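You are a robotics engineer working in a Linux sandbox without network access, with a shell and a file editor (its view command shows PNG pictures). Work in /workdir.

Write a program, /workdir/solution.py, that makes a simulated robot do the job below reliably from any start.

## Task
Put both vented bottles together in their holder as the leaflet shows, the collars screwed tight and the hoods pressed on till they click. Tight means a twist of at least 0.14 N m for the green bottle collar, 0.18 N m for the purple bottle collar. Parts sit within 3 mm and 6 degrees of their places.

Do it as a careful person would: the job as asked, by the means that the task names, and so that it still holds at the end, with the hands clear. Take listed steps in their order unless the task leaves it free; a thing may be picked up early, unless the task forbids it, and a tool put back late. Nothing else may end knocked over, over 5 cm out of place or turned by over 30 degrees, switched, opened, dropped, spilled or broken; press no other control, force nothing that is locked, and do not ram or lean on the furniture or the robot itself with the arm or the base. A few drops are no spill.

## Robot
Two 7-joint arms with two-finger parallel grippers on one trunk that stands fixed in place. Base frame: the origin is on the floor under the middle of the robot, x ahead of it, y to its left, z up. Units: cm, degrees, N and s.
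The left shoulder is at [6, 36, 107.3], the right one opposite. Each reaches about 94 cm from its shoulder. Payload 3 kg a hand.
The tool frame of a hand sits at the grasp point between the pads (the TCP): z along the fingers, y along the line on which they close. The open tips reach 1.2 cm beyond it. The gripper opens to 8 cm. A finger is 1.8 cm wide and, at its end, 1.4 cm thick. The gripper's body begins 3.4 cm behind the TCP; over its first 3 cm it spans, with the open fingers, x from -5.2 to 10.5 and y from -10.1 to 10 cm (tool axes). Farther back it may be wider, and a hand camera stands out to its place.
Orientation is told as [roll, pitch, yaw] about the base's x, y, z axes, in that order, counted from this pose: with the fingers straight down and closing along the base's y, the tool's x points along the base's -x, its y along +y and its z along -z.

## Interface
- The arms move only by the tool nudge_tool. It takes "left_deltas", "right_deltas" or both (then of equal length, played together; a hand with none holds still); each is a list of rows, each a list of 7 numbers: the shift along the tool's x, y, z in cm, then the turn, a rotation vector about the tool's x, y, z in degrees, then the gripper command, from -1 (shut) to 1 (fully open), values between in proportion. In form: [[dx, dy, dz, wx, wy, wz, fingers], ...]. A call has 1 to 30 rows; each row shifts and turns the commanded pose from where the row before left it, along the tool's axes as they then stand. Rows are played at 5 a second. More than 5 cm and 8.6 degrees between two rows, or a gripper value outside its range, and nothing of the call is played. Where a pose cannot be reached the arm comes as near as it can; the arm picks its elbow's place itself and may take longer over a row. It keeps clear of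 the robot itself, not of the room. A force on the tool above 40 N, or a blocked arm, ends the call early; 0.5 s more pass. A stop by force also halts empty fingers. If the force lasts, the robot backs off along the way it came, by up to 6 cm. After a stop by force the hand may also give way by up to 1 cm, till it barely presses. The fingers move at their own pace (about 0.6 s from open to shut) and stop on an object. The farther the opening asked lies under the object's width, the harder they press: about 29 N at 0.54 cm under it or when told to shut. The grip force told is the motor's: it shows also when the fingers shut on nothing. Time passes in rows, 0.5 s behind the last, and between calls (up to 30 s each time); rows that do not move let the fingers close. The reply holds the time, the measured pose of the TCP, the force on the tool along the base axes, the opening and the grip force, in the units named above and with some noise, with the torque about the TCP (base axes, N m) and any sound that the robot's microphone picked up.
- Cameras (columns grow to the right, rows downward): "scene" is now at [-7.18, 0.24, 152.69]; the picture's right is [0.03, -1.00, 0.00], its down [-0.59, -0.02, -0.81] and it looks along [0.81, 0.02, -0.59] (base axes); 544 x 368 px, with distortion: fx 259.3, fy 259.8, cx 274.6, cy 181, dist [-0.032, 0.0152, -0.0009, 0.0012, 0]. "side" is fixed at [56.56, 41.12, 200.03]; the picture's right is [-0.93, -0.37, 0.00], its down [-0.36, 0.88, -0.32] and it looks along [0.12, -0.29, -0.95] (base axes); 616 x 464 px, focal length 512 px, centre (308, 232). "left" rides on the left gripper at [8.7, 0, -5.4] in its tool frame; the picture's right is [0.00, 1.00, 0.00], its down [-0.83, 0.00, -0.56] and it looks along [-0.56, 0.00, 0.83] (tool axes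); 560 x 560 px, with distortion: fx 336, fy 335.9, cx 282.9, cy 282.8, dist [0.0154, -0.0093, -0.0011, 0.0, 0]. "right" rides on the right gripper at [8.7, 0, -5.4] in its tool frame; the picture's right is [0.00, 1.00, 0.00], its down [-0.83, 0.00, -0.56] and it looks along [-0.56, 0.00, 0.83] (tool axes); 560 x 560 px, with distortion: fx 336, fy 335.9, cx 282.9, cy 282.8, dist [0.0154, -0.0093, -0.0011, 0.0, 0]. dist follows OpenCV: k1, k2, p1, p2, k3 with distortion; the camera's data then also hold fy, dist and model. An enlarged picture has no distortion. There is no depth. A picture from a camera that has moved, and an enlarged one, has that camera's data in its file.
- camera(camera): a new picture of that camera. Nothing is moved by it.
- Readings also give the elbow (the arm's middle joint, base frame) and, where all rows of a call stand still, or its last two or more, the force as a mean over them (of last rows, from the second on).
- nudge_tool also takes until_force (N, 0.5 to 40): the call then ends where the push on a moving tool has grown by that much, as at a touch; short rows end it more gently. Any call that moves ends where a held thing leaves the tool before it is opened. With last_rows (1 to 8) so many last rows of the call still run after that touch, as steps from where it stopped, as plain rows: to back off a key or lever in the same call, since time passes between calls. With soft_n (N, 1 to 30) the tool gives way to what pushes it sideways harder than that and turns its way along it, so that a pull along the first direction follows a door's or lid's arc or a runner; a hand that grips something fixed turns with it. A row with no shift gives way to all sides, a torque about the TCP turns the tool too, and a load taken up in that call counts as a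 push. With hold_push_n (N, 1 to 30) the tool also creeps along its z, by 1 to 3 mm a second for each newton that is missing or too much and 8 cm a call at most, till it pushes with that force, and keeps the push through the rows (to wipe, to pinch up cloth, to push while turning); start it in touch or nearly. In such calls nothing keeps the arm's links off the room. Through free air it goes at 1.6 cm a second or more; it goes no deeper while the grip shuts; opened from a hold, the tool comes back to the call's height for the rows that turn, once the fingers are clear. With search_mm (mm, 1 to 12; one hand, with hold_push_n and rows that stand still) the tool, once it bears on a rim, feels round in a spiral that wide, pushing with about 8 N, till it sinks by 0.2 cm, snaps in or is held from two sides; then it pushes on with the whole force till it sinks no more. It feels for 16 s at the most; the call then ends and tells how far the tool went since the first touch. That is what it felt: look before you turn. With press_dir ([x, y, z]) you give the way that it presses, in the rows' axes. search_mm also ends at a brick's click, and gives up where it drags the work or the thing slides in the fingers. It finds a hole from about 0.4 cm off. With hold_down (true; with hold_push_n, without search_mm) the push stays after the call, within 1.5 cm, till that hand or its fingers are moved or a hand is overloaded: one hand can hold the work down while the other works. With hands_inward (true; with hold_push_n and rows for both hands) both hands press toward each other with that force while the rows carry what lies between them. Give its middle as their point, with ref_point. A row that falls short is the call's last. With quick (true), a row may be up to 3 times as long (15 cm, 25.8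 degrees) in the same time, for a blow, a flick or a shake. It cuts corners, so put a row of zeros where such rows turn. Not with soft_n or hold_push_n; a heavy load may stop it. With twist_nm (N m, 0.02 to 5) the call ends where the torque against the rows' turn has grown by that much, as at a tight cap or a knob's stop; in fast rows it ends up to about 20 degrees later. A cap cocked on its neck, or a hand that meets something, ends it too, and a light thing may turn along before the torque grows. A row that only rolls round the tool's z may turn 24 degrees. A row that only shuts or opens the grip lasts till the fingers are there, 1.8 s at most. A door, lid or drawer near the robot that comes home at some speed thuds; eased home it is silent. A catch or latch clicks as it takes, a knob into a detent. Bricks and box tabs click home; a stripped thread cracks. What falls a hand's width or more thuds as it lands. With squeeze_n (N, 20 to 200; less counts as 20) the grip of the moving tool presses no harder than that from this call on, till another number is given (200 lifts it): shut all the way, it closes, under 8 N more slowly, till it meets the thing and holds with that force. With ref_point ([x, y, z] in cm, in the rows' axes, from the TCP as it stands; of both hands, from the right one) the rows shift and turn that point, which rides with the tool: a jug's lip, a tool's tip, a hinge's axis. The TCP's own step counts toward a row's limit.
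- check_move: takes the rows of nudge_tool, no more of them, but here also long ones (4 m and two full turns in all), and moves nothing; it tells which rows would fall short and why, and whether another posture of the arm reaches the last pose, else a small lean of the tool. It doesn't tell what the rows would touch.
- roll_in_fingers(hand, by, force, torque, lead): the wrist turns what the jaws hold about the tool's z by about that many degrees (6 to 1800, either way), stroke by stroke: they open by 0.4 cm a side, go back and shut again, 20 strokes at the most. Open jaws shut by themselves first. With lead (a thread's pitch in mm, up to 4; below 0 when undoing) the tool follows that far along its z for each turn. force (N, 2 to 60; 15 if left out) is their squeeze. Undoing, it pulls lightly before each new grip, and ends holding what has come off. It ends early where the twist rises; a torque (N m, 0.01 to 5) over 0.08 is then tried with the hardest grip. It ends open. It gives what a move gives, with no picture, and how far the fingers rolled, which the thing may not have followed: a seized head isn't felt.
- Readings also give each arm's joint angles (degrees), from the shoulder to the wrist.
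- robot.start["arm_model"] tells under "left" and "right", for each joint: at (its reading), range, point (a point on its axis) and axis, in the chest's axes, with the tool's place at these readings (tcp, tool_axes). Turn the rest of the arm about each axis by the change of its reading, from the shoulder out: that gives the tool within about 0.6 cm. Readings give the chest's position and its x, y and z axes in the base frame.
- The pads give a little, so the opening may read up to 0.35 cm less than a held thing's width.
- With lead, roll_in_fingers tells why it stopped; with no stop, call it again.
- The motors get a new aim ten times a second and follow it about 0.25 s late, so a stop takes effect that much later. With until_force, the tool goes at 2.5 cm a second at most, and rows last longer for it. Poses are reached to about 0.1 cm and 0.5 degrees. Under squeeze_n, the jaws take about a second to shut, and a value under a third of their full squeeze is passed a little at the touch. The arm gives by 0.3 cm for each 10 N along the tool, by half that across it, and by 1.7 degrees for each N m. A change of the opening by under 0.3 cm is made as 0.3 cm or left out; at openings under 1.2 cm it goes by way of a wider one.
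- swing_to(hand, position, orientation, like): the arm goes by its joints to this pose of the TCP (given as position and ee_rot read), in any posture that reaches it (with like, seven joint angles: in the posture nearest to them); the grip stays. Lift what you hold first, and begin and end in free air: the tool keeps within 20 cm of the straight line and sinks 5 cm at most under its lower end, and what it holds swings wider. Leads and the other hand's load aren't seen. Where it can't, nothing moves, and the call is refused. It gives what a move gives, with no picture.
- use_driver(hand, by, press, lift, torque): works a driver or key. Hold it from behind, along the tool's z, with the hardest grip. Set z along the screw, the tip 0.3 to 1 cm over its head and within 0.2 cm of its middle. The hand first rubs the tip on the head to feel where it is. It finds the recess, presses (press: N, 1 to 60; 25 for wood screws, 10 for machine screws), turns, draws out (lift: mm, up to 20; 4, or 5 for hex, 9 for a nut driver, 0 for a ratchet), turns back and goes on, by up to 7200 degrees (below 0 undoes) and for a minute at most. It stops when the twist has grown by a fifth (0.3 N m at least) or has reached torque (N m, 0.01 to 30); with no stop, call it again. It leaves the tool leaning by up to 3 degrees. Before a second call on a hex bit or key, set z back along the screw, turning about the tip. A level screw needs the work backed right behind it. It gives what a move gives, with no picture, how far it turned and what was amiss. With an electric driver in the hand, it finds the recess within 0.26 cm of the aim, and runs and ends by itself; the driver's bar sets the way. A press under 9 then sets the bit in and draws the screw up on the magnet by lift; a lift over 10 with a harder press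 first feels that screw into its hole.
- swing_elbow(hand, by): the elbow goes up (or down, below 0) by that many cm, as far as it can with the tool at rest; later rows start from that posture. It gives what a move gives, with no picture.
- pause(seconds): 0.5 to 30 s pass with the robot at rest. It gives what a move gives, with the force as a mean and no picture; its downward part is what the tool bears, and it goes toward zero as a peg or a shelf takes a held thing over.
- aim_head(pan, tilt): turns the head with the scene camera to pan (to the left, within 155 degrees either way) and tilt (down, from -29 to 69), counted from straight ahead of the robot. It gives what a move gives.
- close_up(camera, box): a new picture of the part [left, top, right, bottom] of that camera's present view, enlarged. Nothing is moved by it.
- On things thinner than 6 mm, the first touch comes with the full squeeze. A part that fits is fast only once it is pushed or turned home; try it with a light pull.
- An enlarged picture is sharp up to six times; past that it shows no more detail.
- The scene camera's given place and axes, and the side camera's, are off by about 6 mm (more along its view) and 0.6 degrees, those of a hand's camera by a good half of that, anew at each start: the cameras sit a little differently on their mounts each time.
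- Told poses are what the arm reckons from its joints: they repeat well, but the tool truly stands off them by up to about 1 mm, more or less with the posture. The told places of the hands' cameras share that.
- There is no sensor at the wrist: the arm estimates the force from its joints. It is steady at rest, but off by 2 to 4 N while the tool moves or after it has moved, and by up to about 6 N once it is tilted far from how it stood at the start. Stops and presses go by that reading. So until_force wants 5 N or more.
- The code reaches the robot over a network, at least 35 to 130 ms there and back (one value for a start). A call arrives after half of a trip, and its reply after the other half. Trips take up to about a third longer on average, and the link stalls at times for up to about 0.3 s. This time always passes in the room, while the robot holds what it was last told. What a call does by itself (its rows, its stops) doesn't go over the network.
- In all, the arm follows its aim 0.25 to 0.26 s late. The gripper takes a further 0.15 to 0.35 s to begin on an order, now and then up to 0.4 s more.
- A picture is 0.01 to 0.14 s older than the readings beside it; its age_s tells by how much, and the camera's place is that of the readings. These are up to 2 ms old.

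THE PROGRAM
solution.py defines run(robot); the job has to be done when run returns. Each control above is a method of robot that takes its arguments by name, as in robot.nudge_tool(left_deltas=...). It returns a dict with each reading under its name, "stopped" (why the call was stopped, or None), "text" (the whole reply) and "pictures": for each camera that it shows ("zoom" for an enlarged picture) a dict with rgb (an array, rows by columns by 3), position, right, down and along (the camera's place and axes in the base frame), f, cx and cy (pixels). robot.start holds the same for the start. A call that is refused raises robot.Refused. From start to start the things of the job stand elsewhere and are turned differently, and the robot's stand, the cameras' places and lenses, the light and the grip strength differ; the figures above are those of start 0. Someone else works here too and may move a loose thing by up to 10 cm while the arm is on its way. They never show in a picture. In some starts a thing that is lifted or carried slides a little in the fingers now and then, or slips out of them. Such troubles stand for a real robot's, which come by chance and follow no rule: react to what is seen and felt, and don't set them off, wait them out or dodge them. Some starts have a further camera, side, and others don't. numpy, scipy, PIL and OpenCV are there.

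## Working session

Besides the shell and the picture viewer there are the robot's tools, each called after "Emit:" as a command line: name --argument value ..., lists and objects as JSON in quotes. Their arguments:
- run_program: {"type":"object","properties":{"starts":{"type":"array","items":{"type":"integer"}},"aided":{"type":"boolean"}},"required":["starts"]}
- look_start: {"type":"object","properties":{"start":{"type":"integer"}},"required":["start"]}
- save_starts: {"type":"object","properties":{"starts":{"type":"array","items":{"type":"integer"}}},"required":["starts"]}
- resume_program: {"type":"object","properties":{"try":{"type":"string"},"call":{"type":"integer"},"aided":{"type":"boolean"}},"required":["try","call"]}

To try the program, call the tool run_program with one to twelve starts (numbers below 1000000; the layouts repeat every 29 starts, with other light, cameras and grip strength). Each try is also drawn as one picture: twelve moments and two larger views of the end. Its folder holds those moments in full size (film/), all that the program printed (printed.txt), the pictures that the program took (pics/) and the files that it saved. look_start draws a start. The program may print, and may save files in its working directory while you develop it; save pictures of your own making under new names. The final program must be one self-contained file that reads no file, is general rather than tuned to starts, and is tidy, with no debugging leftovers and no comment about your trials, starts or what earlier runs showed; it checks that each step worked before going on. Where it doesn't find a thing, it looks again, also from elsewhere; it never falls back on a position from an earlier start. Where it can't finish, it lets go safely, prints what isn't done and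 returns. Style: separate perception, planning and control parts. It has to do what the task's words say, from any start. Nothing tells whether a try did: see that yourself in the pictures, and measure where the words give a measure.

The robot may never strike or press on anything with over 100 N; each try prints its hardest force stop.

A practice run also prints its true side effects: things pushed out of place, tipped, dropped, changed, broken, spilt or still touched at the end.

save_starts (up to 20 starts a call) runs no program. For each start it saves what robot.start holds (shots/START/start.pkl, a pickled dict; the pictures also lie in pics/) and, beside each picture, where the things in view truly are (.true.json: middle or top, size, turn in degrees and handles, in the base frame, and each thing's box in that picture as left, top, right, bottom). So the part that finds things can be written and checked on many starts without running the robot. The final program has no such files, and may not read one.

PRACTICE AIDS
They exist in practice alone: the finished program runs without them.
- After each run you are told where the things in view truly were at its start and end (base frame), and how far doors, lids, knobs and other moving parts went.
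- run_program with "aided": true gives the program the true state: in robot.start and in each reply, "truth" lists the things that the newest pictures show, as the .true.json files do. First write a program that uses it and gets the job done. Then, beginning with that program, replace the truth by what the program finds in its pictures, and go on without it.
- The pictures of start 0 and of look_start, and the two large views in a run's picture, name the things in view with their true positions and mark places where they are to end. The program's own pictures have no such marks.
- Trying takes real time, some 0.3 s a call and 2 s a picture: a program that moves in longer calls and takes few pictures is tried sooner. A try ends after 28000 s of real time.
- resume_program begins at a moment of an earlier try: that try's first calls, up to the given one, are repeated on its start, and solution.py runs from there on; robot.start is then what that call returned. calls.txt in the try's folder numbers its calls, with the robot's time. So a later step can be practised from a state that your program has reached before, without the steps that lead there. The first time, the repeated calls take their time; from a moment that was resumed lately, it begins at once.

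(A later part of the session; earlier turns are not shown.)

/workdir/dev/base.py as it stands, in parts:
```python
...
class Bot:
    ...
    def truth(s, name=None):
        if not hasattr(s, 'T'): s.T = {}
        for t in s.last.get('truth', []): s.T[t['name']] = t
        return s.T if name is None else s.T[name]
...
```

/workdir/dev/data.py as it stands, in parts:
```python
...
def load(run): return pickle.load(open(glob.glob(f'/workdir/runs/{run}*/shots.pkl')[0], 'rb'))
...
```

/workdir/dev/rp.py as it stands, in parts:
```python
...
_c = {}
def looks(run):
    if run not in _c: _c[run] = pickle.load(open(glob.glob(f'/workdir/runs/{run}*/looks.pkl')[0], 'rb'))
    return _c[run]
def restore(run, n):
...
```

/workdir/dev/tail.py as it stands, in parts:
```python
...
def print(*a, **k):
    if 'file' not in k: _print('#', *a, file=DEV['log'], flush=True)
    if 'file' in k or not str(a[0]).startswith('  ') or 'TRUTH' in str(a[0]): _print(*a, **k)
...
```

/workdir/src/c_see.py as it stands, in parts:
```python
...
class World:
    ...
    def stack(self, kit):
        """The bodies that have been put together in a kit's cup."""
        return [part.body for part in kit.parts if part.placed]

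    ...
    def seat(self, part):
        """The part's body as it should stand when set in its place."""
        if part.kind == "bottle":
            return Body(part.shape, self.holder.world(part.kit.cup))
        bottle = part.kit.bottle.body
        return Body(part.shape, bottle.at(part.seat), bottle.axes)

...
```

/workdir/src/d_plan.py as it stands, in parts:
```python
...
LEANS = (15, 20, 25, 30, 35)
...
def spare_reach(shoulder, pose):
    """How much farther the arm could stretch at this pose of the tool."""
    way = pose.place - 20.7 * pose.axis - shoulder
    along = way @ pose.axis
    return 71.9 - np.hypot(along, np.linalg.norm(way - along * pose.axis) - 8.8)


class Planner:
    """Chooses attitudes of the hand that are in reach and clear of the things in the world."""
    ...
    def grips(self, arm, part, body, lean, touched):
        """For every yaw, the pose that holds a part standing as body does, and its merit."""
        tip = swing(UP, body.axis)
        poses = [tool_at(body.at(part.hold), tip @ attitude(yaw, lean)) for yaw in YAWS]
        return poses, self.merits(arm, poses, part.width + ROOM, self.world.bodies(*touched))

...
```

```bash
cd /workdir; cat runs/042_start1/printed.txt | cut -c1-170 | head; grep -n -A40 "no hand can take" runs/042_start1/trace.txt | grep -v "^[0-9]*-[0-9]* [lr] " | cut -c1-200 | head -24; cat dev/t16.py; sed -n 1,14p runs/042_start1/trace.txt | cut -c1-120
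```

```text
Trouble: no hand can take the green vent
Not done: the green vent is not to be found
calls 99 pics 34 real 245 cpu 23
160:# Trouble: no hand can take the green vent
164-88 camera {'camera': 'right'}
165-     find_standing green vent 0.20  q 0.14 0.1s
167-90 camera {'camera': 'right'}
168-     find_standing green vent 0.16  q 0.16 0.1s
170-92 camera {'camera': 'right'}
171-     find_standing green vent 0.24  q 0.15 0.1s
173-94 camera {'camera': 'right'}
174-     find_standing green vent 0.16  q 0.16 0.0s
177-97 camera {'camera': 'right'}
178-     find_standing green vent 0.29  q 0.29 0.0s
180-99 camera {'camera': 'right'}
181-     find_standing green vent 0.00  q 0.00 0.0s
182-# Not done: the green vent is not to be found
exec(open('/workdir/dev/t14.py').read().split("if __name__")[0])
for a, sg in zip(arms, (1, -1)): a.sign = sg
for s in range(15):
    w, h = world(s); P = Planner(w); out = '%d %s %g' % (s, h['centre'][:2], h['yaw']); t = time.time()
    for k in w.kits:
        if k.colour == 'green': k.collar.body = w.seat(k.collar); k.collar.placed = True
        try: p = P.screwing(arms, k.collar)
        except Trouble: out += ' FAIL'; continue
        first = tool_at(k.turning_point() + p.lift*UP, p.axes)
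        room = [hand_distances(first.swung(yawed(-a), k.turning_point()).world(hand_points(k.collar.width+ROOM)), p.held, 2*k.bottle.shape.radius).min() for a in (0, p.angle/2, p.angle)]
        r2 = min(distances(p.held.world(hand_points(2*k.bottle.shape.radius+2.2)), b).min() for b in w.bodies(*w.stack(k))+[shifted(b, p.lift*UP) for b in w.stack(k)])
        out += ' | lift %.1f hold %s %s r%.1f turn %s %d room %s' % (p.lift, p.steady.side, yl(p.held), r2, yl(first), p.angle, np.round(room, 1))
    print(out, '%.1fs' % (time.time()-t), flush=True)
1 l 5  [62.59, 24.04, 118.84] [0. 0. 0.] F [-0.6, 0.4, 2.4] Tz -0.05 w 8.0 0.0 
2 camera {'camera': 'left'}
     find_standing purple teat 0.24  q 0.21 0.1s
     find_standing purple collar 0.11  q 0.00 0.0s
     find_standing purple hood 0.10  q 0.00 0.1s
     find_standing green teat 0.82 err [-0.22  0.29  0.05] tilt 0.0/0 q 0.24 0.1s
     find_standing green collar 0.77 err [-0.27  0.33 -0.01] tilt 0.0/0 q 0.07 0.2s
     find_standing green hood 0.61 err [-0.3   0.14  0.03] tilt 0.0/0 q 0.00 0.1s
     find_standing purple bottle 0.12  q 0.00 0.1s
     find_standing purple vent 0.20  q 0.20 0.0s
     find_standing green bottle 0.10  q 0.10 0.1s
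     find_standing green vent 0.46 err [-0.36  0.06 -0.01] tilt 0.0/0 q 0.46 0.0s
3 l 8  [63.51, 36.42, 114.87] [  0.  -5. -55.] F [1.6, 2.4, 0.8] Tz 0.09 w 8.0 0.1 
4 camera {'camera': 'left'}
```

```bash
cd /workdir; cat dev/t14.py | head -40; cat > dev/t18.py <<'EOF'
exec(open('/workdir/dev/rp.py').read())
from types import SimpleNamespace as NS
run='042_start1/'; _c[run] = pickle.load(open(f'/workdir/runs/{run}looks.pkl','rb'))
n = [k for k in sorted(_c[run]) if k < 88][-1]
w, v, P = restore(run, n); pl = Planner(w)
for k,p in P.items(): print(k, p.body.place, p.placed)
L = NS(side='left', sign=1, shoulder=np.array([6,36,107.3]))
part = P['green vent']
for lean in LEANS:
    poses, m = pl.grips(L, part, part.body, lean, [part.body]); _, m2 = pl.grips(L, part, w.seat(part), lean, [part.body, *w.stack(part.kit)])
    print(lean, m.max(), m2.max(), max(spare_reach(L.shoulder, p) for p in poses))
print(v.truth['wide vent tube'])
EOF
python dev/t18.py; sed -n 22,47p runs/042_start1/trace.txt | grep -v camera | cut -c1-120
```

```text
exec(open('/workdir/dev/lib.py').read())
import time, json
class Ar:
    def __init__(s, sg): s.shoulder = np.array([6, 36*sg, 107.3]); s.side = 'LR'[sg < 0]
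arms = [Ar(1), Ar(-1)]
def yl(p): return '%.0f/%.0f' % (np.degrees(np.arctan2(*heading(p)[1::-1])), 180 - angle_between(p.axis, UP))
def world(s):
    T = {}
    for f in glob.glob(f'/workdir/shots/{s}/pics/*.true.json'):
        j = json.load(open(f)); j = j if isinstance(j, list) else j['things']
        for t in j: T[t['name']] = t
    w = World(); h = T['twin bottle holder']; w.holder = true_body(HOLDER, h)
    for k, side in zip(w.kits, ('right', 'left')):
        k.rack = true_body(k.rack_shape, T[NAMES[side]['rack']])
        for p in k.parts:
            if p.kind == 'hood' or p.name == 'green collar': p.body = true_body(p.shape, T[NAMES[side][p.kind]])
            else: p.body = w.seat(p); p.placed = True
    return w, h
if __name__ == '__main__':
  for s in range(15):
    w, h = world(s); P = Planner(w); kit = w.kits[0]; collar = kit.collar; bottle = kit.bottle.body
    out = '%d %s %g' % (s, h['centre'][:2], h['yaw'])
    hand = hand_points(collar.width + ROOM)
    TG = {(a.side, lean): P.turning_grips(a, collar, lean) for a in arms for lean in range(0, 31, 5)}
    TP = {k: np.array([p.world(hand) for p in v[0]]) for k, v in TG.items()}
    for z, lean in ((8.0, 66), (8.4, 69)):
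        opts = []
        for steady, turner in (arms, arms[::-1]):
            for yaw in range(-45, 91, 5):
                pose = backed(Body(None, [*bottle.middle[:2], 91 + z], attitude(yaw, lean)), 0.9)
                m = P.merits(steady, [backed(pose, b) for b in (0, 3, 7, 11)], 2*(bottle.shape.radius+ROOM), w.bodies()).min()
                if m <= 0: continue
                for tl in range(0, 31, 5):
                    poses, merits = TG[turner.side, tl]; ok = merits > 0
                    if not ok.any(): continue
                    room = np.full(len(ok), -1.0); room[ok] = hand_distances(TP[turner.side, tl][ok], pose, 4.6).min(1)
                    me, p, ang = P.best_stroke(poses, np.where(room > 0.3, merits + 3*np.minimum(room, 1.2), -1) * ok)
                    if me > 0:
                        i = poses.index(p); j = i - ang//5
                        opts.append((me + m, 'hold %s %s m%.1f turn %s %d room %.1f m%.1f' % (steady.side, yl(pose), m, yl(p), ang, room[j:i+1].min(), merits[j:i+1].min())))
purple bottle [77.35 -2.54 91.59] True
purple vent [77.31 -2.44 95.16] False
purple teat [ 68.   -16.5   91.36] False
purple collar [ 75.26 -14.53  91.36] False
purple hood [ 69.06 -24.46  91.36] False
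green bottle [76.53  7.78 92.03] True
green vent [97.83 -5.04 92.42] False
green teat [67.4  25.26 91.52] False
green collar [74.92 24.83 91.51] False
green hood [66.82 33.25 91.52] False
15 -1.0 8.482045148876766 -16.00475227191731
20 -1.0 8.482039157603303 -14.299810071043751
25 -1.0 8.482033327824816 -12.70513643177516
30 -1.0 8.482027704289404 -11.239542006441852
35 -1.0 8.482022330241357 -9.921393953197907
{'name': 'wide vent tube', 'centre': [75.3, 41.2, 98.1], 'size': [4.4, 4.4, 11.6], 'yaw': -180.0, 'tilt': 0, 'foot_top_z': [92.3, 103.9]}
     find_standing purple collar 0.62 err [0.27 0.1  0.11] tilt 0.0/0 q 0.00 0.3s
     find_standing purple hood 0.19  q 0.00 0.2s
     find_standing green teat 0.82 err [0.   0.06 0.17] tilt 0.0/0 q 0.11 0.4s
     find_standing green collar 0.77 err [0.02 0.13 0.11] tilt 0.0/0 q 0.00 0.3s
     find_standing green hood 0.73 err [-0.08  0.05  0.15] tilt 0.0/0 q 0.00 0.3s
     find_standing purple bottle 0.71 err [0.36 0.52 0.17] tilt 0.0/0 q 0.08 0.2s
     find_standing purple vent 0.09  q 0.09 0.3s
     find_standing green bottle 0.69 err [-0.03  0.13  0.18] tilt 0.0/0 q 0.00 0.3s
     find_standing green vent 0.61 err [-0.04  0.11  0.11] tilt 0.0/0 q 0.00 0.2s
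     find_holder True err [-0.11  0.1   0.1 ] tilt 0.0/0 q 0.00 1.7s
11 l 7  [48.03, 38.0, 118.09] [  0. -15.   0.] F [0.8, 1.0, 1.3] Tz 0.0 w 8.0 0.1 
12 r 5  [62.69, -23.95, 118.97] [0. 0. 0.] F [0.7, 1.0, 0.8] Tz -0.15 w 8.0 0.1 
     find_standing purple teat 0.83 err [-0.6  -0.22  0.17] tilt 0.0/0 q 0.24 0.1s
     find_standing purple collar 0.83 err [-0.7  -0.28  0.12] tilt 0.0/0 q 0.14 0.1s
     find_standing purple hood 0.91 err [-0.69 -0.15  0.15] tilt 0.0/0 q 0.20 0.1s
     find_standing green teat 0.28  q 0.10 0.1s
     find_standing green collar 0.00  q 0.10 0.0s
     find_standing green hood 0.00  q 0.00 0.0s
     find_standing purple bottle 0.68 err [-0.63 -0.17  0.17] tilt 0.0/0 q 0.68 0.1s
     find_standing purple vent 0.76 err [-0.8  -0.18  0.12] tilt 0.0/0 q 0.23 0.1s
     find_standing green bottle 0.00  q 0.23 0.0s
     find_standing green vent 0.44 err [ 22.53 -46.24   0.12] tilt 0.0/0 q 0.44 0.1s
14 r 8  [64.28, -27.12, 114.95] [-0. -5. 55.] F [0.8, 1.3, 1.8] Tz -0.08 w 8.0 0.1 
16 r 7  [53.61, -23.13, 109.41] [ -0. -28.  15.] F [3.4, 1.6, 0.2] Tz -0.12 w 8.0 0.0 
```

```bash
cd /workdir; for r in runs/01[7-9]_* runs/02[0-4]_* runs/042_*; do echo "== $r"; grep -E "TRUTH|rouble" $r/printed.txt | cut -c1-150 | head -8; done; grep -h see_held runs/042_*/trace.txt | awk '{print $2,$3}' | sort | uniq -c
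```

```text
== runs/017_start2
== runs/017_start3
== runs/017_start4
== runs/017_start5
== runs/017_start6
== runs/017_start7
== runs/018_start2
trouble: the right arm stopped: stopped in row 4 (right hand): the held thing left the tool; the commanded pose is now the measured one
== runs/019_start0
trouble: the holder is not where it was
== runs/019_start3
trouble: no hand can take the purple teat
trouble: no hand can take the purple teat
== runs/020_start3
== runs/021_start0
    print('   TRUTH %d %s %s -> %s tilt %g yaw %g->%g' % (DEV['n'], t['name'], old['centre'], t['centre'], t['tilt'], old['yaw'], t['yaw']))
== runs/021_start3
    print('   TRUTH %d %s %s -> %s tilt %g yaw %g->%g' % (DEV['n'], t['name'], old['centre'], t['centre'], t['tilt'], old['yaw'], t['yaw']))
== runs/021_start4
   TRUTH 54 carrot chunk [109.0, 23.0, 92.8] -> [109.0, 13.0, 92.8] tilt 0 yaw -90->-90
   TRUTH 85 carrot chunk [109.0, 13.0, 92.8] -> [109.0, 23.0, 92.8] tilt 0 yaw -90->-90
   TRUTH 96 carrot chunk [109.0, 23.0, 92.8] -> [109.0, 13.0, 92.8] tilt 0 yaw -90->-90
Trouble: the fingers did not shut on the purple teat
   TRUTH 113 narrow latex teat [70.1, -14.2, 93.4] -> [70.3, -16.2, 93.4] tilt 0 yaw -175->174
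Trouble: the purple teat slipped out of the fingers
   TRUTH 152 carrot chunk [109.0, 13.0, 92.8] -> [109.0, 23.0, 92.8] tilt 0 yaw -90->-90
   TRUTH 155 carrot chunk [109.0, 23.0, 92.8] -> [109.0, 18.0, 92.8] tilt 0 yaw -90->-90
== runs/022_start0
== runs/022_start4
   TRUTH 108 narrow latex teat [70.1, -14.0, 93.4] -> [75.7, -17.9, 93.4] tilt 0 yaw -177->-177
Trouble: the purple teat has been moved
Trouble: no hand can take the green collar
Trouble: no hand can take the green collar
Trouble: the purple hood does not go in
== runs/022_start5
== runs/023_start0
== runs/024_start5
== runs/042_start0
Trouble: the purple bottle does not go in
== runs/042_start1
Trouble: no hand can take the green vent
== runs/042_start10
Trouble: the purple teat slipped out of the fingers
Trouble: the purple teat slipped out of the fingers
Trouble: the purple teat slipped out of the fingers
== runs/042_start11
Trouble: the purple bottle does not go in
== runs/042_start13
Trouble: the purple hood does not sit in its place
Trouble: the purple hood has been moved
== runs/042_start2
== runs/042_start3
Trouble: the purple bottle does not go in
== runs/042_start4
Trouble: a pose was out of reach
Trouble: a pose was out of reach
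Trouble: a pose was out of reach
== runs/042_start6
Trouble: the hands have no room to tighten the purple collar
Trouble: the hands have no room to tighten the purple collar
Trouble: the hands have no room to tighten the purple collar
== runs/042_start7
Trouble: the green teat slipped out of the fingers
Trouble: a pose was out of reach
Trouble: a pose was out of reach
== runs/042_start8
Trouble: the purple bottle does not go in
== runs/042_start9
Trouble: a pose was out of reach
Trouble: a pose was out of reach
Trouble: a pose was out of reach
     16 green bottle
      4 green collar
      2 green hood
     12 green teat
     14 green vent
     44 purple bottle
     12 purple collar
      4 purple hood
     12 purple teat
     19 purple vent
```

```bash
cd /workdir; ls runs/018_start2; cat runs/018_start2/printed.txt | cut -c1-200 | tail -30; tail -12 runs/018_start2/calls.txt | cut -c1-250; grep -n -B6 -A12 "TRUTH 108" runs/022_start4/trace.txt | cut -c1-200
```

```text
calls.txt
film
film.png
looks.pkl
pics
printed.txt
solution.py
trace.txt
   short 2.23 [-0.1  0.3  0.3]
   seated purple bottle q 0.00 [-0.02 -0.02  2.22] tilt 0.3
   short -0.21 [0.3 2.  0. ]
   seated green bottle q 0.61 [ 0.42 -0.13 -0.06] tilt 2.4
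trouble: the right arm stopped: stopped in row 4 (right hand): the held thing left the tool; the commanded pose is now the measured one
Not done: the right arm stopped: stopped in row 4 (right hand): the held thing left the tool; the commanded pose is now the measured one
calls 329 pics 151 real 604 cpu 95
318 408.4 s camera
319 411.3 s nudge_tool
320 411.4 s camera
321 413.6 s nudge_tool
322 413.7 s camera
323 416.5 s nudge_tool
324 416.6 s camera
325 419.4 s nudge_tool
326 419.5 s camera
327 422.0 s nudge_tool
328 422.1 s camera
329 423.7 s nudge_tool
189-     see_seated green vent [ 0.01 -0.05  0.28] err [-0.09 -0.13 -0.11] tilt 0.2/0 yaw 162 bottle -74 z 95.2 q 0.90 0.1s
190-#    seated green vent aside 0.01 high -0.05 tilt 0.3
191-105 l 12  [48.02, 38.09, 117.68] [ -0. -15.  -0.] F [0.9, -0.8, -0.3] Tz -0.12 w 3.4 0.0 
192-106 r 9  [66.76, -13.78, 109.37] [ -0. -20.  -5.] F [-0.6, 0.2, 1.2] Tz -0.12 w 3.44 0.0 
193-107 camera {'camera': 'right'}
194-     see_again purple teat True err [-0.12  0.03  0.08] tilt 0.7/0 q 0.80 0.0s
195:#    TRUTH 108 narrow latex teat [70.1, -14.0, 93.4] -> [75.7, -17.9, 93.4] tilt 0 yaw -177->-177
196-108 r 8 {'until_force': 10} [69.81, -13.95, 98.35] [ -0. -20.  -5.] F [-0.1, 0.2, 1.8] Tz -0.03 w 3.44 0.1 
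197-109 camera {'camera': 'right'}
198-     see_again purple teat False err [-5.72  3.93  0.08] tilt 0.7/0 q 0.00 0.0s
199-# Trouble: the purple teat has been moved
200-110 r 1  [69.82, -13.95, 98.36] [ -0. -20.  -5.] F [-0.2, 0.2, 1.8] Tz -0.03 w 3.44 0.1 
201-111 r 4  [69.77, -13.98, 109.49] [ -0. -20.  -5.] F [0.5, 0.5, 1.4] Tz -0.2 w 3.44 0.1 
202-112 r 5  [59.55, -17.72, 115.2] [ 0. -5. 20.] F [0.5, 0.7, 1.3] Tz -0.15 w 3.44 0.0 
203-113 camera {'camera': 'right'}
204-     find_standing purple teat 0.83 err [-0.15 -0.14  0.  ] tilt 0.0/0 q 0.26 0.1s
205-114 r 7  [74.19, -21.06, 109.5] [  0. -15.  65.] F [-0.3, 1.0, 1.6] Tz -0.28 w 3.44 0.1 
206-115 camera {'camera': 'right'}
207-     see_again purple teat True err [-0.08 -0.14  0.08] tilt 0.3/0 q 0.82 0.0s
```

```bash
cd /workdir; grep -n -B30 -A3 "trouble" runs/018_start2/trace.txt | cut -c1-200 | head -60; grep -n "held thing" runs/018_start2/trace.txt | cut -c1-160; grep -c "" runs/018_start2/trace.txt
```

```text
525-312 camera {'camera': 'right'}
526-     find_holder False err [0.18 0.06 0.02] tilt 0.0/0 q 0.06 0.7s
527-313 r 7  [63.51, -2.6, 115.78] [  0. -10. -25.] F [0.0, -0.5, 0.8] Tz 0.04 w 1.15 22.3 
528-314 camera {'camera': 'right'}
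529-     find_holder True err [ 0.14 -0.11  0.03] tilt 0.0/0 q 0.07 0.9s
530-315 r 8  [72.59, -2.2, 115.79] [  0. -15.  24.] F [-1.4, -1.8, 1.0] Tz -0.04 w 1.15 22.4 
531-316 camera {'camera': 'right'}
532-     see_held purple vent True err [ 0.2   0.   -0.05] tilt 0.5/1 q 0.81 0.0s
533-     see_stack False err [-11.     3.54   5.66] tilt 0.3/100 q 0.00 0.0s
534-317 r 4  [63.07, -0.87, 115.85] [ 0. -5. 20.] F [0.0, -0.1, 0.3] Tz -0.06 w 1.15 22.8 
535-318 camera {'camera': 'right'}
536-     find_holder True err [ 0.06 -0.12  0.03] tilt 0.0/0 q 0.08 0.8s
537-319 r 4  [72.5, -2.05, 115.77] [  0. -15.  25.] F [-0.8, -0.3, 1.3] Tz -0.18 w 1.15 22.0 
538-320 camera {'camera': 'right'}
539-     see_held purple vent True err [ 0.21 -0.02  0.04] tilt 0.6/1 q 0.83 0.0s
540-     see_stack False err [-11.08   3.53   5.66] tilt 0.3/100 q 0.00 0.0s
541-321 r 4  [63.11, -0.9, 115.73] [-0. -5. 20.] F [0.6, -1.8, 2.3] Tz 0.05 w 1.15 22.0 
542-322 camera {'camera': 'right'}
543-     find_holder False err [ 0.06 -0.12  0.03] tilt 0.0/0 q 0.19 0.7s
544-323 r 7  [61.72, 8.42, 115.65] [  0. -10. -25.] F [1.4, -1.8, -0.8] Tz -0.2 w 1.15 22.7 
545-324 camera {'camera': 'right'}
546-     find_holder False err [ 0.06 -0.12  0.03] tilt 0.0/0 q 0.16 0.8s
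547-325 r 7  [64.55, -11.86, 115.92] [ 0. -5. 20.] F [-0.3, -1.0, 2.3] Tz -0.26 w 1.15 22.5 
548-326 camera {'camera': 'right'}
549-     find_holder True err [0.27 0.19 0.02] tilt 0.0/0 q 0.06 0.9s
550-327 r 5  [72.79, -1.87, 115.69] [  0. -15.  25.] F [-1.1, -2.6, 0.9] Tz 0.0 w 1.15 22.9 
551-328 camera {'camera': 'right'}
552-     see_held purple vent True err [0.25 0.   0.02] tilt 0.4/1 q 0.84 0.0s
553-     see_stack False err [-10.96   3.86   5.65] tilt 0.3/100 q 0.00 0.0s
554-329 r 4  [63.09, -0.51, 115.82] [ 0. -5. 20.] F [0.7, -0.2, 1.2] Tz -0.03 w 0.0 9.2 STOP stopped in row 4 (right hand): the held thing left the tool; the commanded pose is now the heard: thud
555:# trouble: the right arm stopped: stopped in row 4 (right hand): the held thing left the tool; the commanded pose is now the measured one
556-# Not done: the right arm stopped: stopped in row 4 (right hand): the held thing left the tool; the commanded pose is now the measured one
554:329 r 4  [63.09, -0.51, 115.82] [ 0. -5. 20.] F [0.7, -0.2, 1.2] Tz -0.03 w 0.0 9.2 STOP stopped in row 4 (right hand): the held thing left the tool; the co
555:# trouble: the right arm stopped: stopped in row 4 (right hand): the held thing left the tool; the commanded pose is now the measured one
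556:# Not done: the right arm stopped: stopped in row 4 (right hand): the held thing left the tool; the commanded pose is now the measured one
556
```

```bash
cd /workdir; head -1 runs/043_start5/exp.txt; grep -h -A3 LOCK runs/04[012]*/printed.txt | cut -c1-200; cat dev/x14.py; head -3 runs/043_start5/calls.txt; cat runs/043_start5/printed.txt | tail -8; ls runs/043_start5 runs/039_start5
```

```text
neutral F[ 0. -1.  0.] | 141 0.07 | 137 -0.13 | 133 -0.07 | 129 -0.13 | 125 -0.03 | 121 0.00 | 117 -0.06 | 113 0.01 | 109 -0.05 | 105 0.03 | F[-1. -0.  3.] | 101 0.01 | 97 0.00 | 93 -0.01 | 89 0.06 | 85 0.10 | 81 0.12 | 77 0.05 | 73 0.06 | 69 0.07 | 65 0.16 | F[ 0. -1.  3.] | 64 0.11 | 65 -0.15 | 64 0.07 | 65 0.17 | 65 0.34
LOCK purple hand 610 true 560
  more: 560 0.16 | 560 0.03 | 560 0.23 | 560 0.12 | 560 0.31 | 560 0.29
  undo: 560 -0.03 | 560 -0.50 | 560 -0.66 | 559 -0.67 | 559 -0.76 | 558 -0.82 | 559 -0.82 | 558 -0.82
  more: 558 -0.10 | 557 0.20 | 557 0.18 | 557 0.12 | 558 0.26 | 558 0.25 | 558 0.37 | 559 0.39 | 558 0.38 | 558 0.28
--
LOCK green hand 605 true 598
  more: 599 0.46 | 599 0.61 | 599 0.53 | 599 0.45 | 599 0.33 | 599 0.27
  undo: 599 -0.07 | 599 -0.52 | 598 -0.77 | 599 -0.82 | 598 -0.79 | 597 -0.53 | 594 -0.33 | 592 0.03
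  more: 593 0.06 | 592 0.21 | 592 0.29 | 593 0.38 | 595 -0.07 | 597 0.03 | 598 -0.08 | 598 0.21 | 599 0.48 | 599 0.47
--
LOCK purple hand 582 true 550
  more: 550 0.35 | 551 0.38 | 551 0.52 | 552 0.55 | 553 0.56 | 554 0.58
  undo: 554 0.20 | 553 -0.18 | 553 -0.27 | 553 -0.36 | 552 -0.42 | 552 -0.38 | 551 -0.42 | 549 -0.34
  more: 549 0.16 | 550 0.43 | 550 0.51 | 551 0.50 | 551 0.56 | 552 0.52 | 553 0.53 | 553 0.63 | 554 0.69 | 554 0.60
--
LOCK green hand 620 true 618
  more: 618 0.10 | 617 0.21 | 617 0.38 | 617 0.45 | 617 0.29 | 617 0.40
  undo: 617 -0.03 | 618 -0.34 | 617 -0.68 | 617 -0.80 | 617 -0.88 | 617 -0.88 | 617 -0.88 | 616 -0.83
  more: 616 -0.51 | 616 -0.10 | 616 0.13 | 616 0.32 | 616 0.37 | 617 0.26 | 616 0.23 | 616 0.34 | 616 0.40 | 616 0.43

_stroke, _wind = Job.stroke, Job.wind_down
def stroke(self, plan, kit, angle):
    h = bearing(heading(plan.turner.pose)); r = _stroke(self, plan, kit, angle); DEV['total'] += h - bearing(heading(plan.turner.pose)); return r
def wind_down(self, plan, collar):
    DEV['total'] = 0; kit = collar.kit; R, L = plan.turner, plan.steady
    def rel():
        T = DEV['truth']; return (T[TRUE_NAMES[collar.name]]['yaw'] - T[TRUE_NAMES[kit.bottle.name]]['yaw']) % 360
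    r0 = rel(); pad = R.pose.world(PAD); _wind(self, plan, collar)
    true = (r0 - rel()) % 360 + 360
    _print('LOCK', kit.colour, 'hand %.0f true %d' % (DEV['total'], true))
    if true < dict(purple=590, green=628)[kit.colour]:
        def turn(a):
            R.play([[0, 0, 0, *(-UP @ R.pose.axes * a)]] + [np.zeros(6)]*2, ref_point=PAD.tolist())
            return '%d %.2f' % ((r0 - rel()) % 360 + 360, (R.reading('ft_torque')[2] - L.reading('ft_torque')[2])/2)
        R.open_to(collar.width + ROOM); R.go(tool_at(pad, yawed(-max(plan.angle - 15, 0)/2) @ plan.axes), within=0.15); R.open_to(0, squeeze_n=60)
        _print('  more:', ' | '.join(turn(1.5) for _ in range(6)))
        _print('  undo:', ' | '.join(turn(-1.5) for _ in range(8)))
        _print('  more:', ' | '.join(turn(1.5) for _ in range(10)))
Job.stroke, Job.wind_down = stroke, wind_down
1 1.2 s nudge_tool
2 1.3 s camera
3 4.2 s nudge_tool
165.0
neutral ['65 0.17', '65 0.34']
side x ['F[-0. -1.  2.]', '102 0.32']
side y ['105 0.20', '105 0.30']
push ['96 0.03', '95 0.22']
pull ['F[-0.  0.  4.]', '97 0.32']
neutral ['F[-0.  0.  2.]', '100 0.31']
calls 197 pics 0 real 808 cpu 2
runs/039_start5:
calls.txt
film
film.png
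looks.pkl
pics
printed.txt
solution.py
trace.txt

runs/043_start5:
calls.txt
exp.txt
film
film.png
looks.pkl
pics
printed.txt
solution.py
trace.txt
```

```bash
cd /workdir; for r in runs/02[4-9]_* runs/03*_* runs/04[013]_*; do echo "$r: $(head -1 $r/calls.txt) .. $(tail -1 $r/calls.txt) | $(head -2 $r/printed.txt | tr '\n' ' ' | cut -c1-150)"; done; grep -n -A3 "LOCK" runs/042_start13/trace.txt | head -3 | cut -c1-200; grep -B22 "LOCK purple" runs/042_start13/trace.txt | cut -c1-210
```

```text
runs/024_start5: 1 1.2 s nudge_tool .. 321 440.2 s nudge_tool | push 0 F0 -2.2 T0 -0.04 F [-1. -1. -0.  1.  1.  0. -0. -1.] T [-0.01 -0.07 -0.07 -0.01 -0.11 -0.12 -0.07 -0.02] mean -0.060 z 103.35 ['84/-141', '85/-
runs/025_start5: 1 1.2 s nudge_tool .. 249 356.2 s nudge_tool |    TRUTH 7 short vented bottle [74.4, -2.5, 97.1] -> [74.3, -2.6, 105.8] tilt 0 yaw -138->-137    TRUTH 7 narrow vent tube [74.4, -2.6, 99.5] -> [74.2
runs/026_start5: 1 1.2 s nudge_tool .. 284 392.6 s camera |    TRUTH 7 short vented bottle [74.4, -2.5, 97.1] -> [57.9, -4.2, 115.8] tilt 0 yaw -138->-138    TRUTH 7 narrow vent tube [74.4, -2.6, 99.5] -> [57.8
runs/027_start5: 1 1.2 s nudge_tool .. 289 399.3 s nudge_tool |    TRUTH 5 short vented bottle [74.4, -2.5, 97.1] -> [57.9, -4.0, 115.8] tilt 1 yaw -138->-138    TRUTH 5 narrow vent tube [74.4, -2.5, 99.5] -> [57.8
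runs/028_start5: 1 1.2 s nudge_tool .. 286 397.5 s nudge_tool |    TRUTH 5 short vented bottle [74.3, -2.5, 97.1] -> [58.1, -4.0, 115.7] tilt 0 yaw -61->-61    TRUTH 5 narrow vent tube [74.3, -2.5, 99.5] -> [58.1, 
runs/029_start5: 1 1.2 s nudge_tool .. 305 419.4 s nudge_tool |  on: 86 69 z-1.2 F-0 0.48 -0.43 |  
runs/030_start5: 1 1.2 s nudge_tool .. 275 386.1 s nudge_tool |  on: 19 63 z-1.3 F0 0.14 -0.15 | 16 63 z-1.3 F-0 0.21 -0.16 | 14 64 z-1.3 F-1 0.44 -0.29 |  
runs/031_start5: 1 1.2 s nudge_tool .. 280 393.3 s nudge_tool |  undo: 93 68 z-1.3 F-2 -0.24 0.13 | 96 71 z-1.3 F-1 -0.25 0.12 | 99 74 z-1.3 F-2 -0.15 0.08 |  
runs/032_start5: 1 1.2 s nudge_tool .. 292 405.3 s nudge_tool |  touch: 21 64 z-1.3 F-0 -0.11 0.05 | 20 63 z-1.3 F-0 -0.05 0.04 | 19 63 z-1.3 F-1 0.24 -0.31 |  
runs/033_start5: 1 1.2 s nudge_tool .. 303 415.3 s nudge_tool |  undo: 37 80 z-1.3 F-1 -0.14 0.08 | 52 95 z-1.3 F-0 -0.04 0.10 | 67 110 z-1.3 F-1 -0.13 0.23 | 82 125 z-1.2 F-2 -0.08 0.20 |  
runs/034_start5: 1 1.2 s nudge_tool .. 281 391.1 s nudge_tool |    TRUTH 5 short vented bottle [74.4, -2.5, 97.1] -> [57.9, -4.1, 115.7] tilt 1 yaw -138->-137    TRUTH 5 narrow vent tube [74.4, -2.6, 99.5] -> [57.9
runs/035_start5: 1 1.2 s nudge_tool .. 275 378.6 s nudge_tool | 0 92 [ 74.51  -2.33 102.98] [-2.8 -0.9 11.5] [-0.02 -0.08] r83 b-143 t0 h[74.5, 2.8] -92 1 84 [ 74.53  -2.2  102.93] [-1.6  0.5 11.9] [-0.01  0.03] r8
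runs/036_start5: 1 1.2 s nudge_tool .. 239 336.8 s check_move | 10 None [ 0.05 -0.06 -0.01] [-3.6 -0.7  0.6] [-90.1 -45.1 126.  124.   27.2 -21.9  23.3] [ 12.69  10.22 126.18] [] 6 None [ 0.   -0.03 -0.07] [-1.3 -2
runs/037_start5: 1 1.2 s nudge_tool .. 192 285.6 s nudge_tool | plan left 30 turn 55 35 2.2    TRUTH 10 short vented bottle [74.3, -2.5, 97.1] -> [74.2, -2.5, 99.3] tilt 0 yaw -61->-60 
runs/038_start5: 1 1.2 s nudge_tool .. 186 252.7 s check_move | [ -7.2  55.7  62.8  60.9 -46.3  82.3 -11.5] [ 34.9  -32.29 121.99] [-26.8 -36.5  19.4 139.6  16.1  61.2 -15.7] 100.7 0 low every row is in reach 
runs/039_start5: 1 1.2 s nudge_tool .. 414 659.9 s nudge_tool | plan left 25 turn 50 30 2.2    TRUTH 15 short vented bottle [74.3, -2.5, 97.0] -> [74.3, -2.5, 99.2] tilt 0 yaw -61->-61 
runs/040_start5: 1 1.2 s nudge_tool .. 289 426.1 s nudge_tool | h17 r102 te285 z-1.3/5.2/0.0 F-1 0.08 -0.01 on: h16 r101 te284 z-1.3/5.2/0.0 F-0 0.08 -0.04 | h14 r100 te284 z-1.3/5.2/0.0 F-1 0.01 -0.10 | h12 r98 te
runs/041_start5: 1 1.2 s nudge_tool .. 499 729.0 s nudge_tool | first r73 te284 z-1.3/0.1 F-0 -0.05 0.07 | r63 te283 z-1.4/0.0 F-2 -0.19 0.14 STOP | r63 te284 z-1.4/0.0 F-2 -0.02 -0.09 | r63 te283 z-1.4/0.0 F-2 0.2
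runs/043_start5: 1 1.2 s nudge_tool .. 452 671.7 s nudge_tool | 165.0 neutral ['65 0.17', '65 0.34'] 
```

```bash
cd /workdir; for r in runs/041_* runs/042_* runs/043_*; do echo "$r $(stat -c %y $r/solution.py | cut -c12-19) $(stat -c %y $r/film.png | cut -c12-19) $(tail -1 $r/printed.txt)"; done; cat runs/041_start5/printed.txt | cut -c1-900; cat runs/040_start5/printed.txt | cut -c1-1200
```

```text
runs/041_start5 11:51:05 00:00:00 calls 237 pics 0 real 745 cpu 1
runs/042_start0 13:11:29 00:00:00 calls 81 pics 20 real 194 cpu 19
runs/042_start1 13:10:25 00:00:00 calls 99 pics 34 real 245 cpu 23
runs/042_start10 13:10:25 00:00:00 calls 148 pics 46 real 330 cpu 25
runs/042_start11 13:11:33 00:00:00 calls 79 pics 20 real 197 cpu 19
runs/042_start13 13:10:57 00:00:00 calls 560 pics 86 real 1985 cpu 35
runs/042_start2 13:10:25 00:00:00 calls 522 pics 82 real 1898 cpu 36
runs/042_start3 13:11:30 00:00:00 calls 77 pics 20 real 185 cpu 19
runs/042_start4 13:10:51 00:00:00 calls 178 pics 52 real 397 cpu 31
runs/042_start6 13:10:59 00:00:00 calls 174 pics 52 real 411 cpu 30
runs/042_start7 13:11:32 00:00:00 calls 188 pics 56 real 434 cpu 30
runs/042_start8 13:10:22 00:00:00 calls 71 pics 20 real 183 cpu 19
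runs/042_start9 13:10:51 00:00:00 calls 176 pics 52 real 401 cpu 32
runs/043_start5 13:46:48 00:00:00 calls 197 pics 0 real 808 cpu 2
first r73 te284 z-1.3/0.1 F-0 -0.05 0.07 | r63 te283 z-1.4/0.0 F-2 -0.19 0.14 STOP | r63 te284 z-1.4/0.0 F-2 -0.02 -0.09 | r63 te283 z-1.4/0.0 F-2 0.20 -0.28 | r65 te284 z-1.2/0.1 F-3 -0.31 0.16 STOP | r66 te284 z-1.2/0.1 F-3 0.08 -0.20 | r66 te284 z-1.2/0.1 F-2 0.15 -0.22 | r65 te283 z-1.2/0.2 F-1 -0.29 0.33 STOP | r65 te283 z-1.2/0.2 F-1 0.20 -0.07 | r65 te283 z-1.2/0.2 F-1 0.28 -0.11 | r65 te283 z-1.2/0.1 F-0 -0.30 0.36 STOP | r65 te284 z-1.2/0.1 F-1 0.10 0.03 | r65 te283 z-1.2/0.1 F-1 0.23 -0.06 | r65 te284 z-1.2/0.1 F-1 -0.28 0.39 STOP | r66 te284 z-1.2/0.1 F-1 0.12 0.03 | r65 te284 z-1.2/0.1 F-1 0.25 -0.11 | r66 te284 z-1.2/0.1 F-2 -0.33 0.45 STOP | r65 te283 z-1.1/0.2 F-1 0.16 -0.03 | r66 te284 z-1.1/0.2 F-1 0.30 -0.11 | r65 te283 z-1.2/0.2 F-1 -0.15 0.29 STOP | r65 te283 z-1.2/0.2 F-0 0.30 -0.26 | r65 te283 z-1.2/0.2 F-1 0.29 -0.30
undo: r65 te283 z-1.2/0.2 F-1 -0.48 0.41 | r65 te283 z-1.2/0.2 F0 -0.32 0.17 | r66 te284 z-1.2/0.2 F-0 -0.42 0.54 | r66 te284 z-1.2/0.2 F-1 -0.27 0.09 | r66 te284 z-1.2/0.2 F-2 -0.33 0.34 | r66 te284 z-1.3/0.1 F-1 -0.35 0.37 | r66 te284 z-1.3/0.0 F0 -0.39 0.59 | r66 te283 z-1.4/0.0 F-1 -0.30 0.43 | r66 te283 z-1.4/0.0 F-0 -0.31 0.44 | r66 te284 z-1.4/0.0 F-1 -0.31 0.44 | r66 te284 z-1.4/0.0 F-1 -0.28 0.54 | r66 te284 z-1.4/0.0 F-0 -0.25 0.45
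fast r66 te284 z-1.4/0.0 F-1 -0.19 0.36 STOP | r67 te284 z-1.4/0.0 F-1 0.22 -0.12 | r66 te284 z-1.4/0.0 F-1 0.30 -0.21 | r67 te284 z-1.4/0.0 F-2 -0.29 0.37 STOP | r66 te284 z-1.4/0.0 F-2 0.18 -0.07 | r67 te284 z-1.4/0.0 F-2 0.22 -0.16 | r66 te284 z-1.3/0.1 F-0 -0.32 0.27 STOP | r66 te284 z-1.3/0.0 F-1 -0.02 -0.15 | r66 te284 z-1.3/0.0 F-1 0.17 -0.30 | r66 te284 z-1.3/0.1 F-0 -0.29 0.21 STOP | r66 te284 z-1.3/0.0 F-0 0.09 -0.12 | r66 te284 z-1.3/0.0 F-1 0.22 -0.28 | r66 te284 z-1.3/0.1 F-1 -0.17 0.33 STOP | r67 te284 z-1.2/0.1 F-2 0.25 -0.01 | r66 te284 z-1.2/0.1 F-2 0.33 -0.13 | r67 te284 z-1.2/0.1 F-0 -0.25 0.33 STOP | r66 te284 z-1.2/0.1 F-1 0.24 -0.09 | r67 te284 z-1.2/0.1 F-0 0.32 -0.22 | r66 te284 z-1.3/0.1 F0 -0.33 0.34 STOP | r66 te284 z-1.3/0.1 F0 0.04 0.02 | r66 te284 z-1.3/0.1 F0 0.24 -0.18 | r66 te284 z-1.3/0.1 F-3 -0.19 0.36 STOP | r66 te284 z-1.3/0.1 F-2 0.23 -0.01 | r66 te2
undo: r67 te284 z-1.3/0.1 F-1 -0.39 0.58 | r66 te284 z-1.3/0.1 F-1 -0.25 0.18 | r66 te284 z-1.3/0.1 F-1 -0.42 0.45 | r67 te284 z-1.3/0.1 F-2 -0.12 0.14 | r66 te284 z-1.3/0.1 F-2 -0.41 0.47 | r67 te284 z-1.3/0.1 F-2 -0.10 0.24 | r67 te284 z-1.4/0.0 F-0 -0.48 0.47 | r67 te285 z-1.4/0.0 F-1 -0.14 0.07 | r67 te284 z-1.3/0.1 F-1 -0.55 0.40 | r67 te285 z-1.4/0.0 F0 -0.30 0.18 | r68 te285 z-1.4/0.0 F-2 -0.35 0.46 | r67 te285 z-1.4/0.0 F-0 -0.36 0.42
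trips r67 te285 z-1.3/0.1 F-2 -0.18 0.37 STOP | r68 te285 z-1.4/0.0 F0 0.18 -0.04 | r67 te285 z-1.4/0.0 F-1 0.28 -0.17 | r67 te285 z-1.4/0.0 F-1 -0.30 0.50 STOP | r67 te285 z-1.4/0.0 F-2 0.14 0.06 | r67 te285 z-1.4/0.0 F-3 0.31 -0.12 | r67 te284 z-1.4/0.0 F-1 -0.28 0.34 STOP | r67 te285 z-1.4/0.0 F-1 0.20 -0.20 | r67 te284 z-1.4/0.0 F-1 0.28 -0.39
undo: r67 te285 z-1.4/0.0 F-1 -0.39 0.42 | r67 te285 z-1.4/0.0 F-1 -0.23 0.42 | r68 te285 z-1.4/0.0 F-1 -0.29 0.50 | r67 te285 z-1.4/0.0 F0 -0.23 0.34 | r68 te285 z-1.4/0.0 F-2 -0.31 0.53 | r68 te285 z-1.4/0.0 F0 -0.36 0.40 | r68 te285 z-1.4/0.0 F0 -0.40 0.56 | r68 te285 z-1.4/0.0 F-1 -0.21 0.23 | r68 te285 z-1.4/0.0 F-2 -0.34 0.45 | r68 te285 z-1.4/0.0 F-0 -0.26 0.28 | r68 te285 z-1.4/0.0 F-1 -0.41 0.40 | r68 te285 z-1.4/0.0 F-2 -0.15 0.31
plain r67 te284 z-1.4/0.0 F-1 0.23 0.00 | r67 te285 z-1.4/0.0 F1 0.16 -0.06 | r68 te285 z-1.4/0.0 F-1 0.14 -0.06 | r68 te285 z-1.4/0.0 F-1 0.11 -0.02 | r67 te285 z-1.4/0.0 F0 0.09 -0.08 | r68 te286 z-1.4/0.0 F-2 0.14 -0.17 | r68 te285 z-1.4/0.0 F-1 0.14 -0.15 | r68 te285 z-1.4/0.0 F-2 0.15 -0.27
calls 237 pics 0 real 745 cpu 1
h17 r102 te285 z-1.3/5.2/0.0 F-1 0.08 -0.01
on: h16 r101 te284 z-1.3/5.2/0.0 F-0 0.08 -0.04 | h14 r100 te284 z-1.3/5.2/0.0 F-1 0.01 -0.10 | h12 r98 te284 z-1.3/5.2/0.0 F-1 0.01 -0.09 | h11 r97 te284 z-1.3/5.2/0.0 F-1 0.00 0.00 | h9 r95 te284 z-1.3/5.1/0.0 F-0 0.01 0.05
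undo: h12 r98 te284 z-1.3/5.1/0.0 F0 -0.12 0.09 | h14 r100 te284 z-1.3/5.1/0.0 F0 -0.05 0.04 | h17 r103 te284 z-1.3/5.1/0.0 F-0 -0.12 0.12 | h19 r105 te285 z-1.3/5.1/0.0 F1 -0.16 0.09 | h22 r108 te285 z-1.3/5.1/0.0 F0 -0.09 -0.02 | h25 r110 te285 z-1.3/5.2/0.0 F-2 -0.08 -0.04 | h27 r112 te285 z-1.3/5.2/0.0 F-2 -0.15 -0.03 | h30 r115 te285 z-1.3/5.2/0.1 F-0 -0.09 0.00 | h32 r117 te285 z-1.3/5.2/0.1 F-1 -0.15 0.00 | h34 r120 te285 z-1.3/5.2/0.1 F-1 -0.15 -0.03
on: h31 r117 te285 z-1.3/5.2/0.1 F-0 -0.10 -0.13 | h28 r114 te285 z-1.3/5.2/0.1 F-0 -0.11 -0.11 | h26 r111 te285 z-1.3/5.2/0.1 F1 -0.06 -0.14 | h23 r108 te285 z-1.3/5.2/0.1 F-1 0.10 -0.15 | h20 r104 te285 z-1.3/5.2/0.1 F-1 0.08 -0.12 | h17 r101 te285 z-1.3/5.2/0.0 F-1 0.03 -0.10 | h14 r99 te285 z-1.3/5.1/0.0 F-0 0.00 -0.10 | h11 r96 te285 z-1.3/5.1/0.0 F0 0.03 -0.07 | h8 r93 te285 z-1.3/5.1/0.0 F-1 0.02 -0.05 | h5 r90 te285 z-1.3/5.1/0.0 F-1 0.11 0.07
calls 27 pics 0 real 84 cpu 1
```

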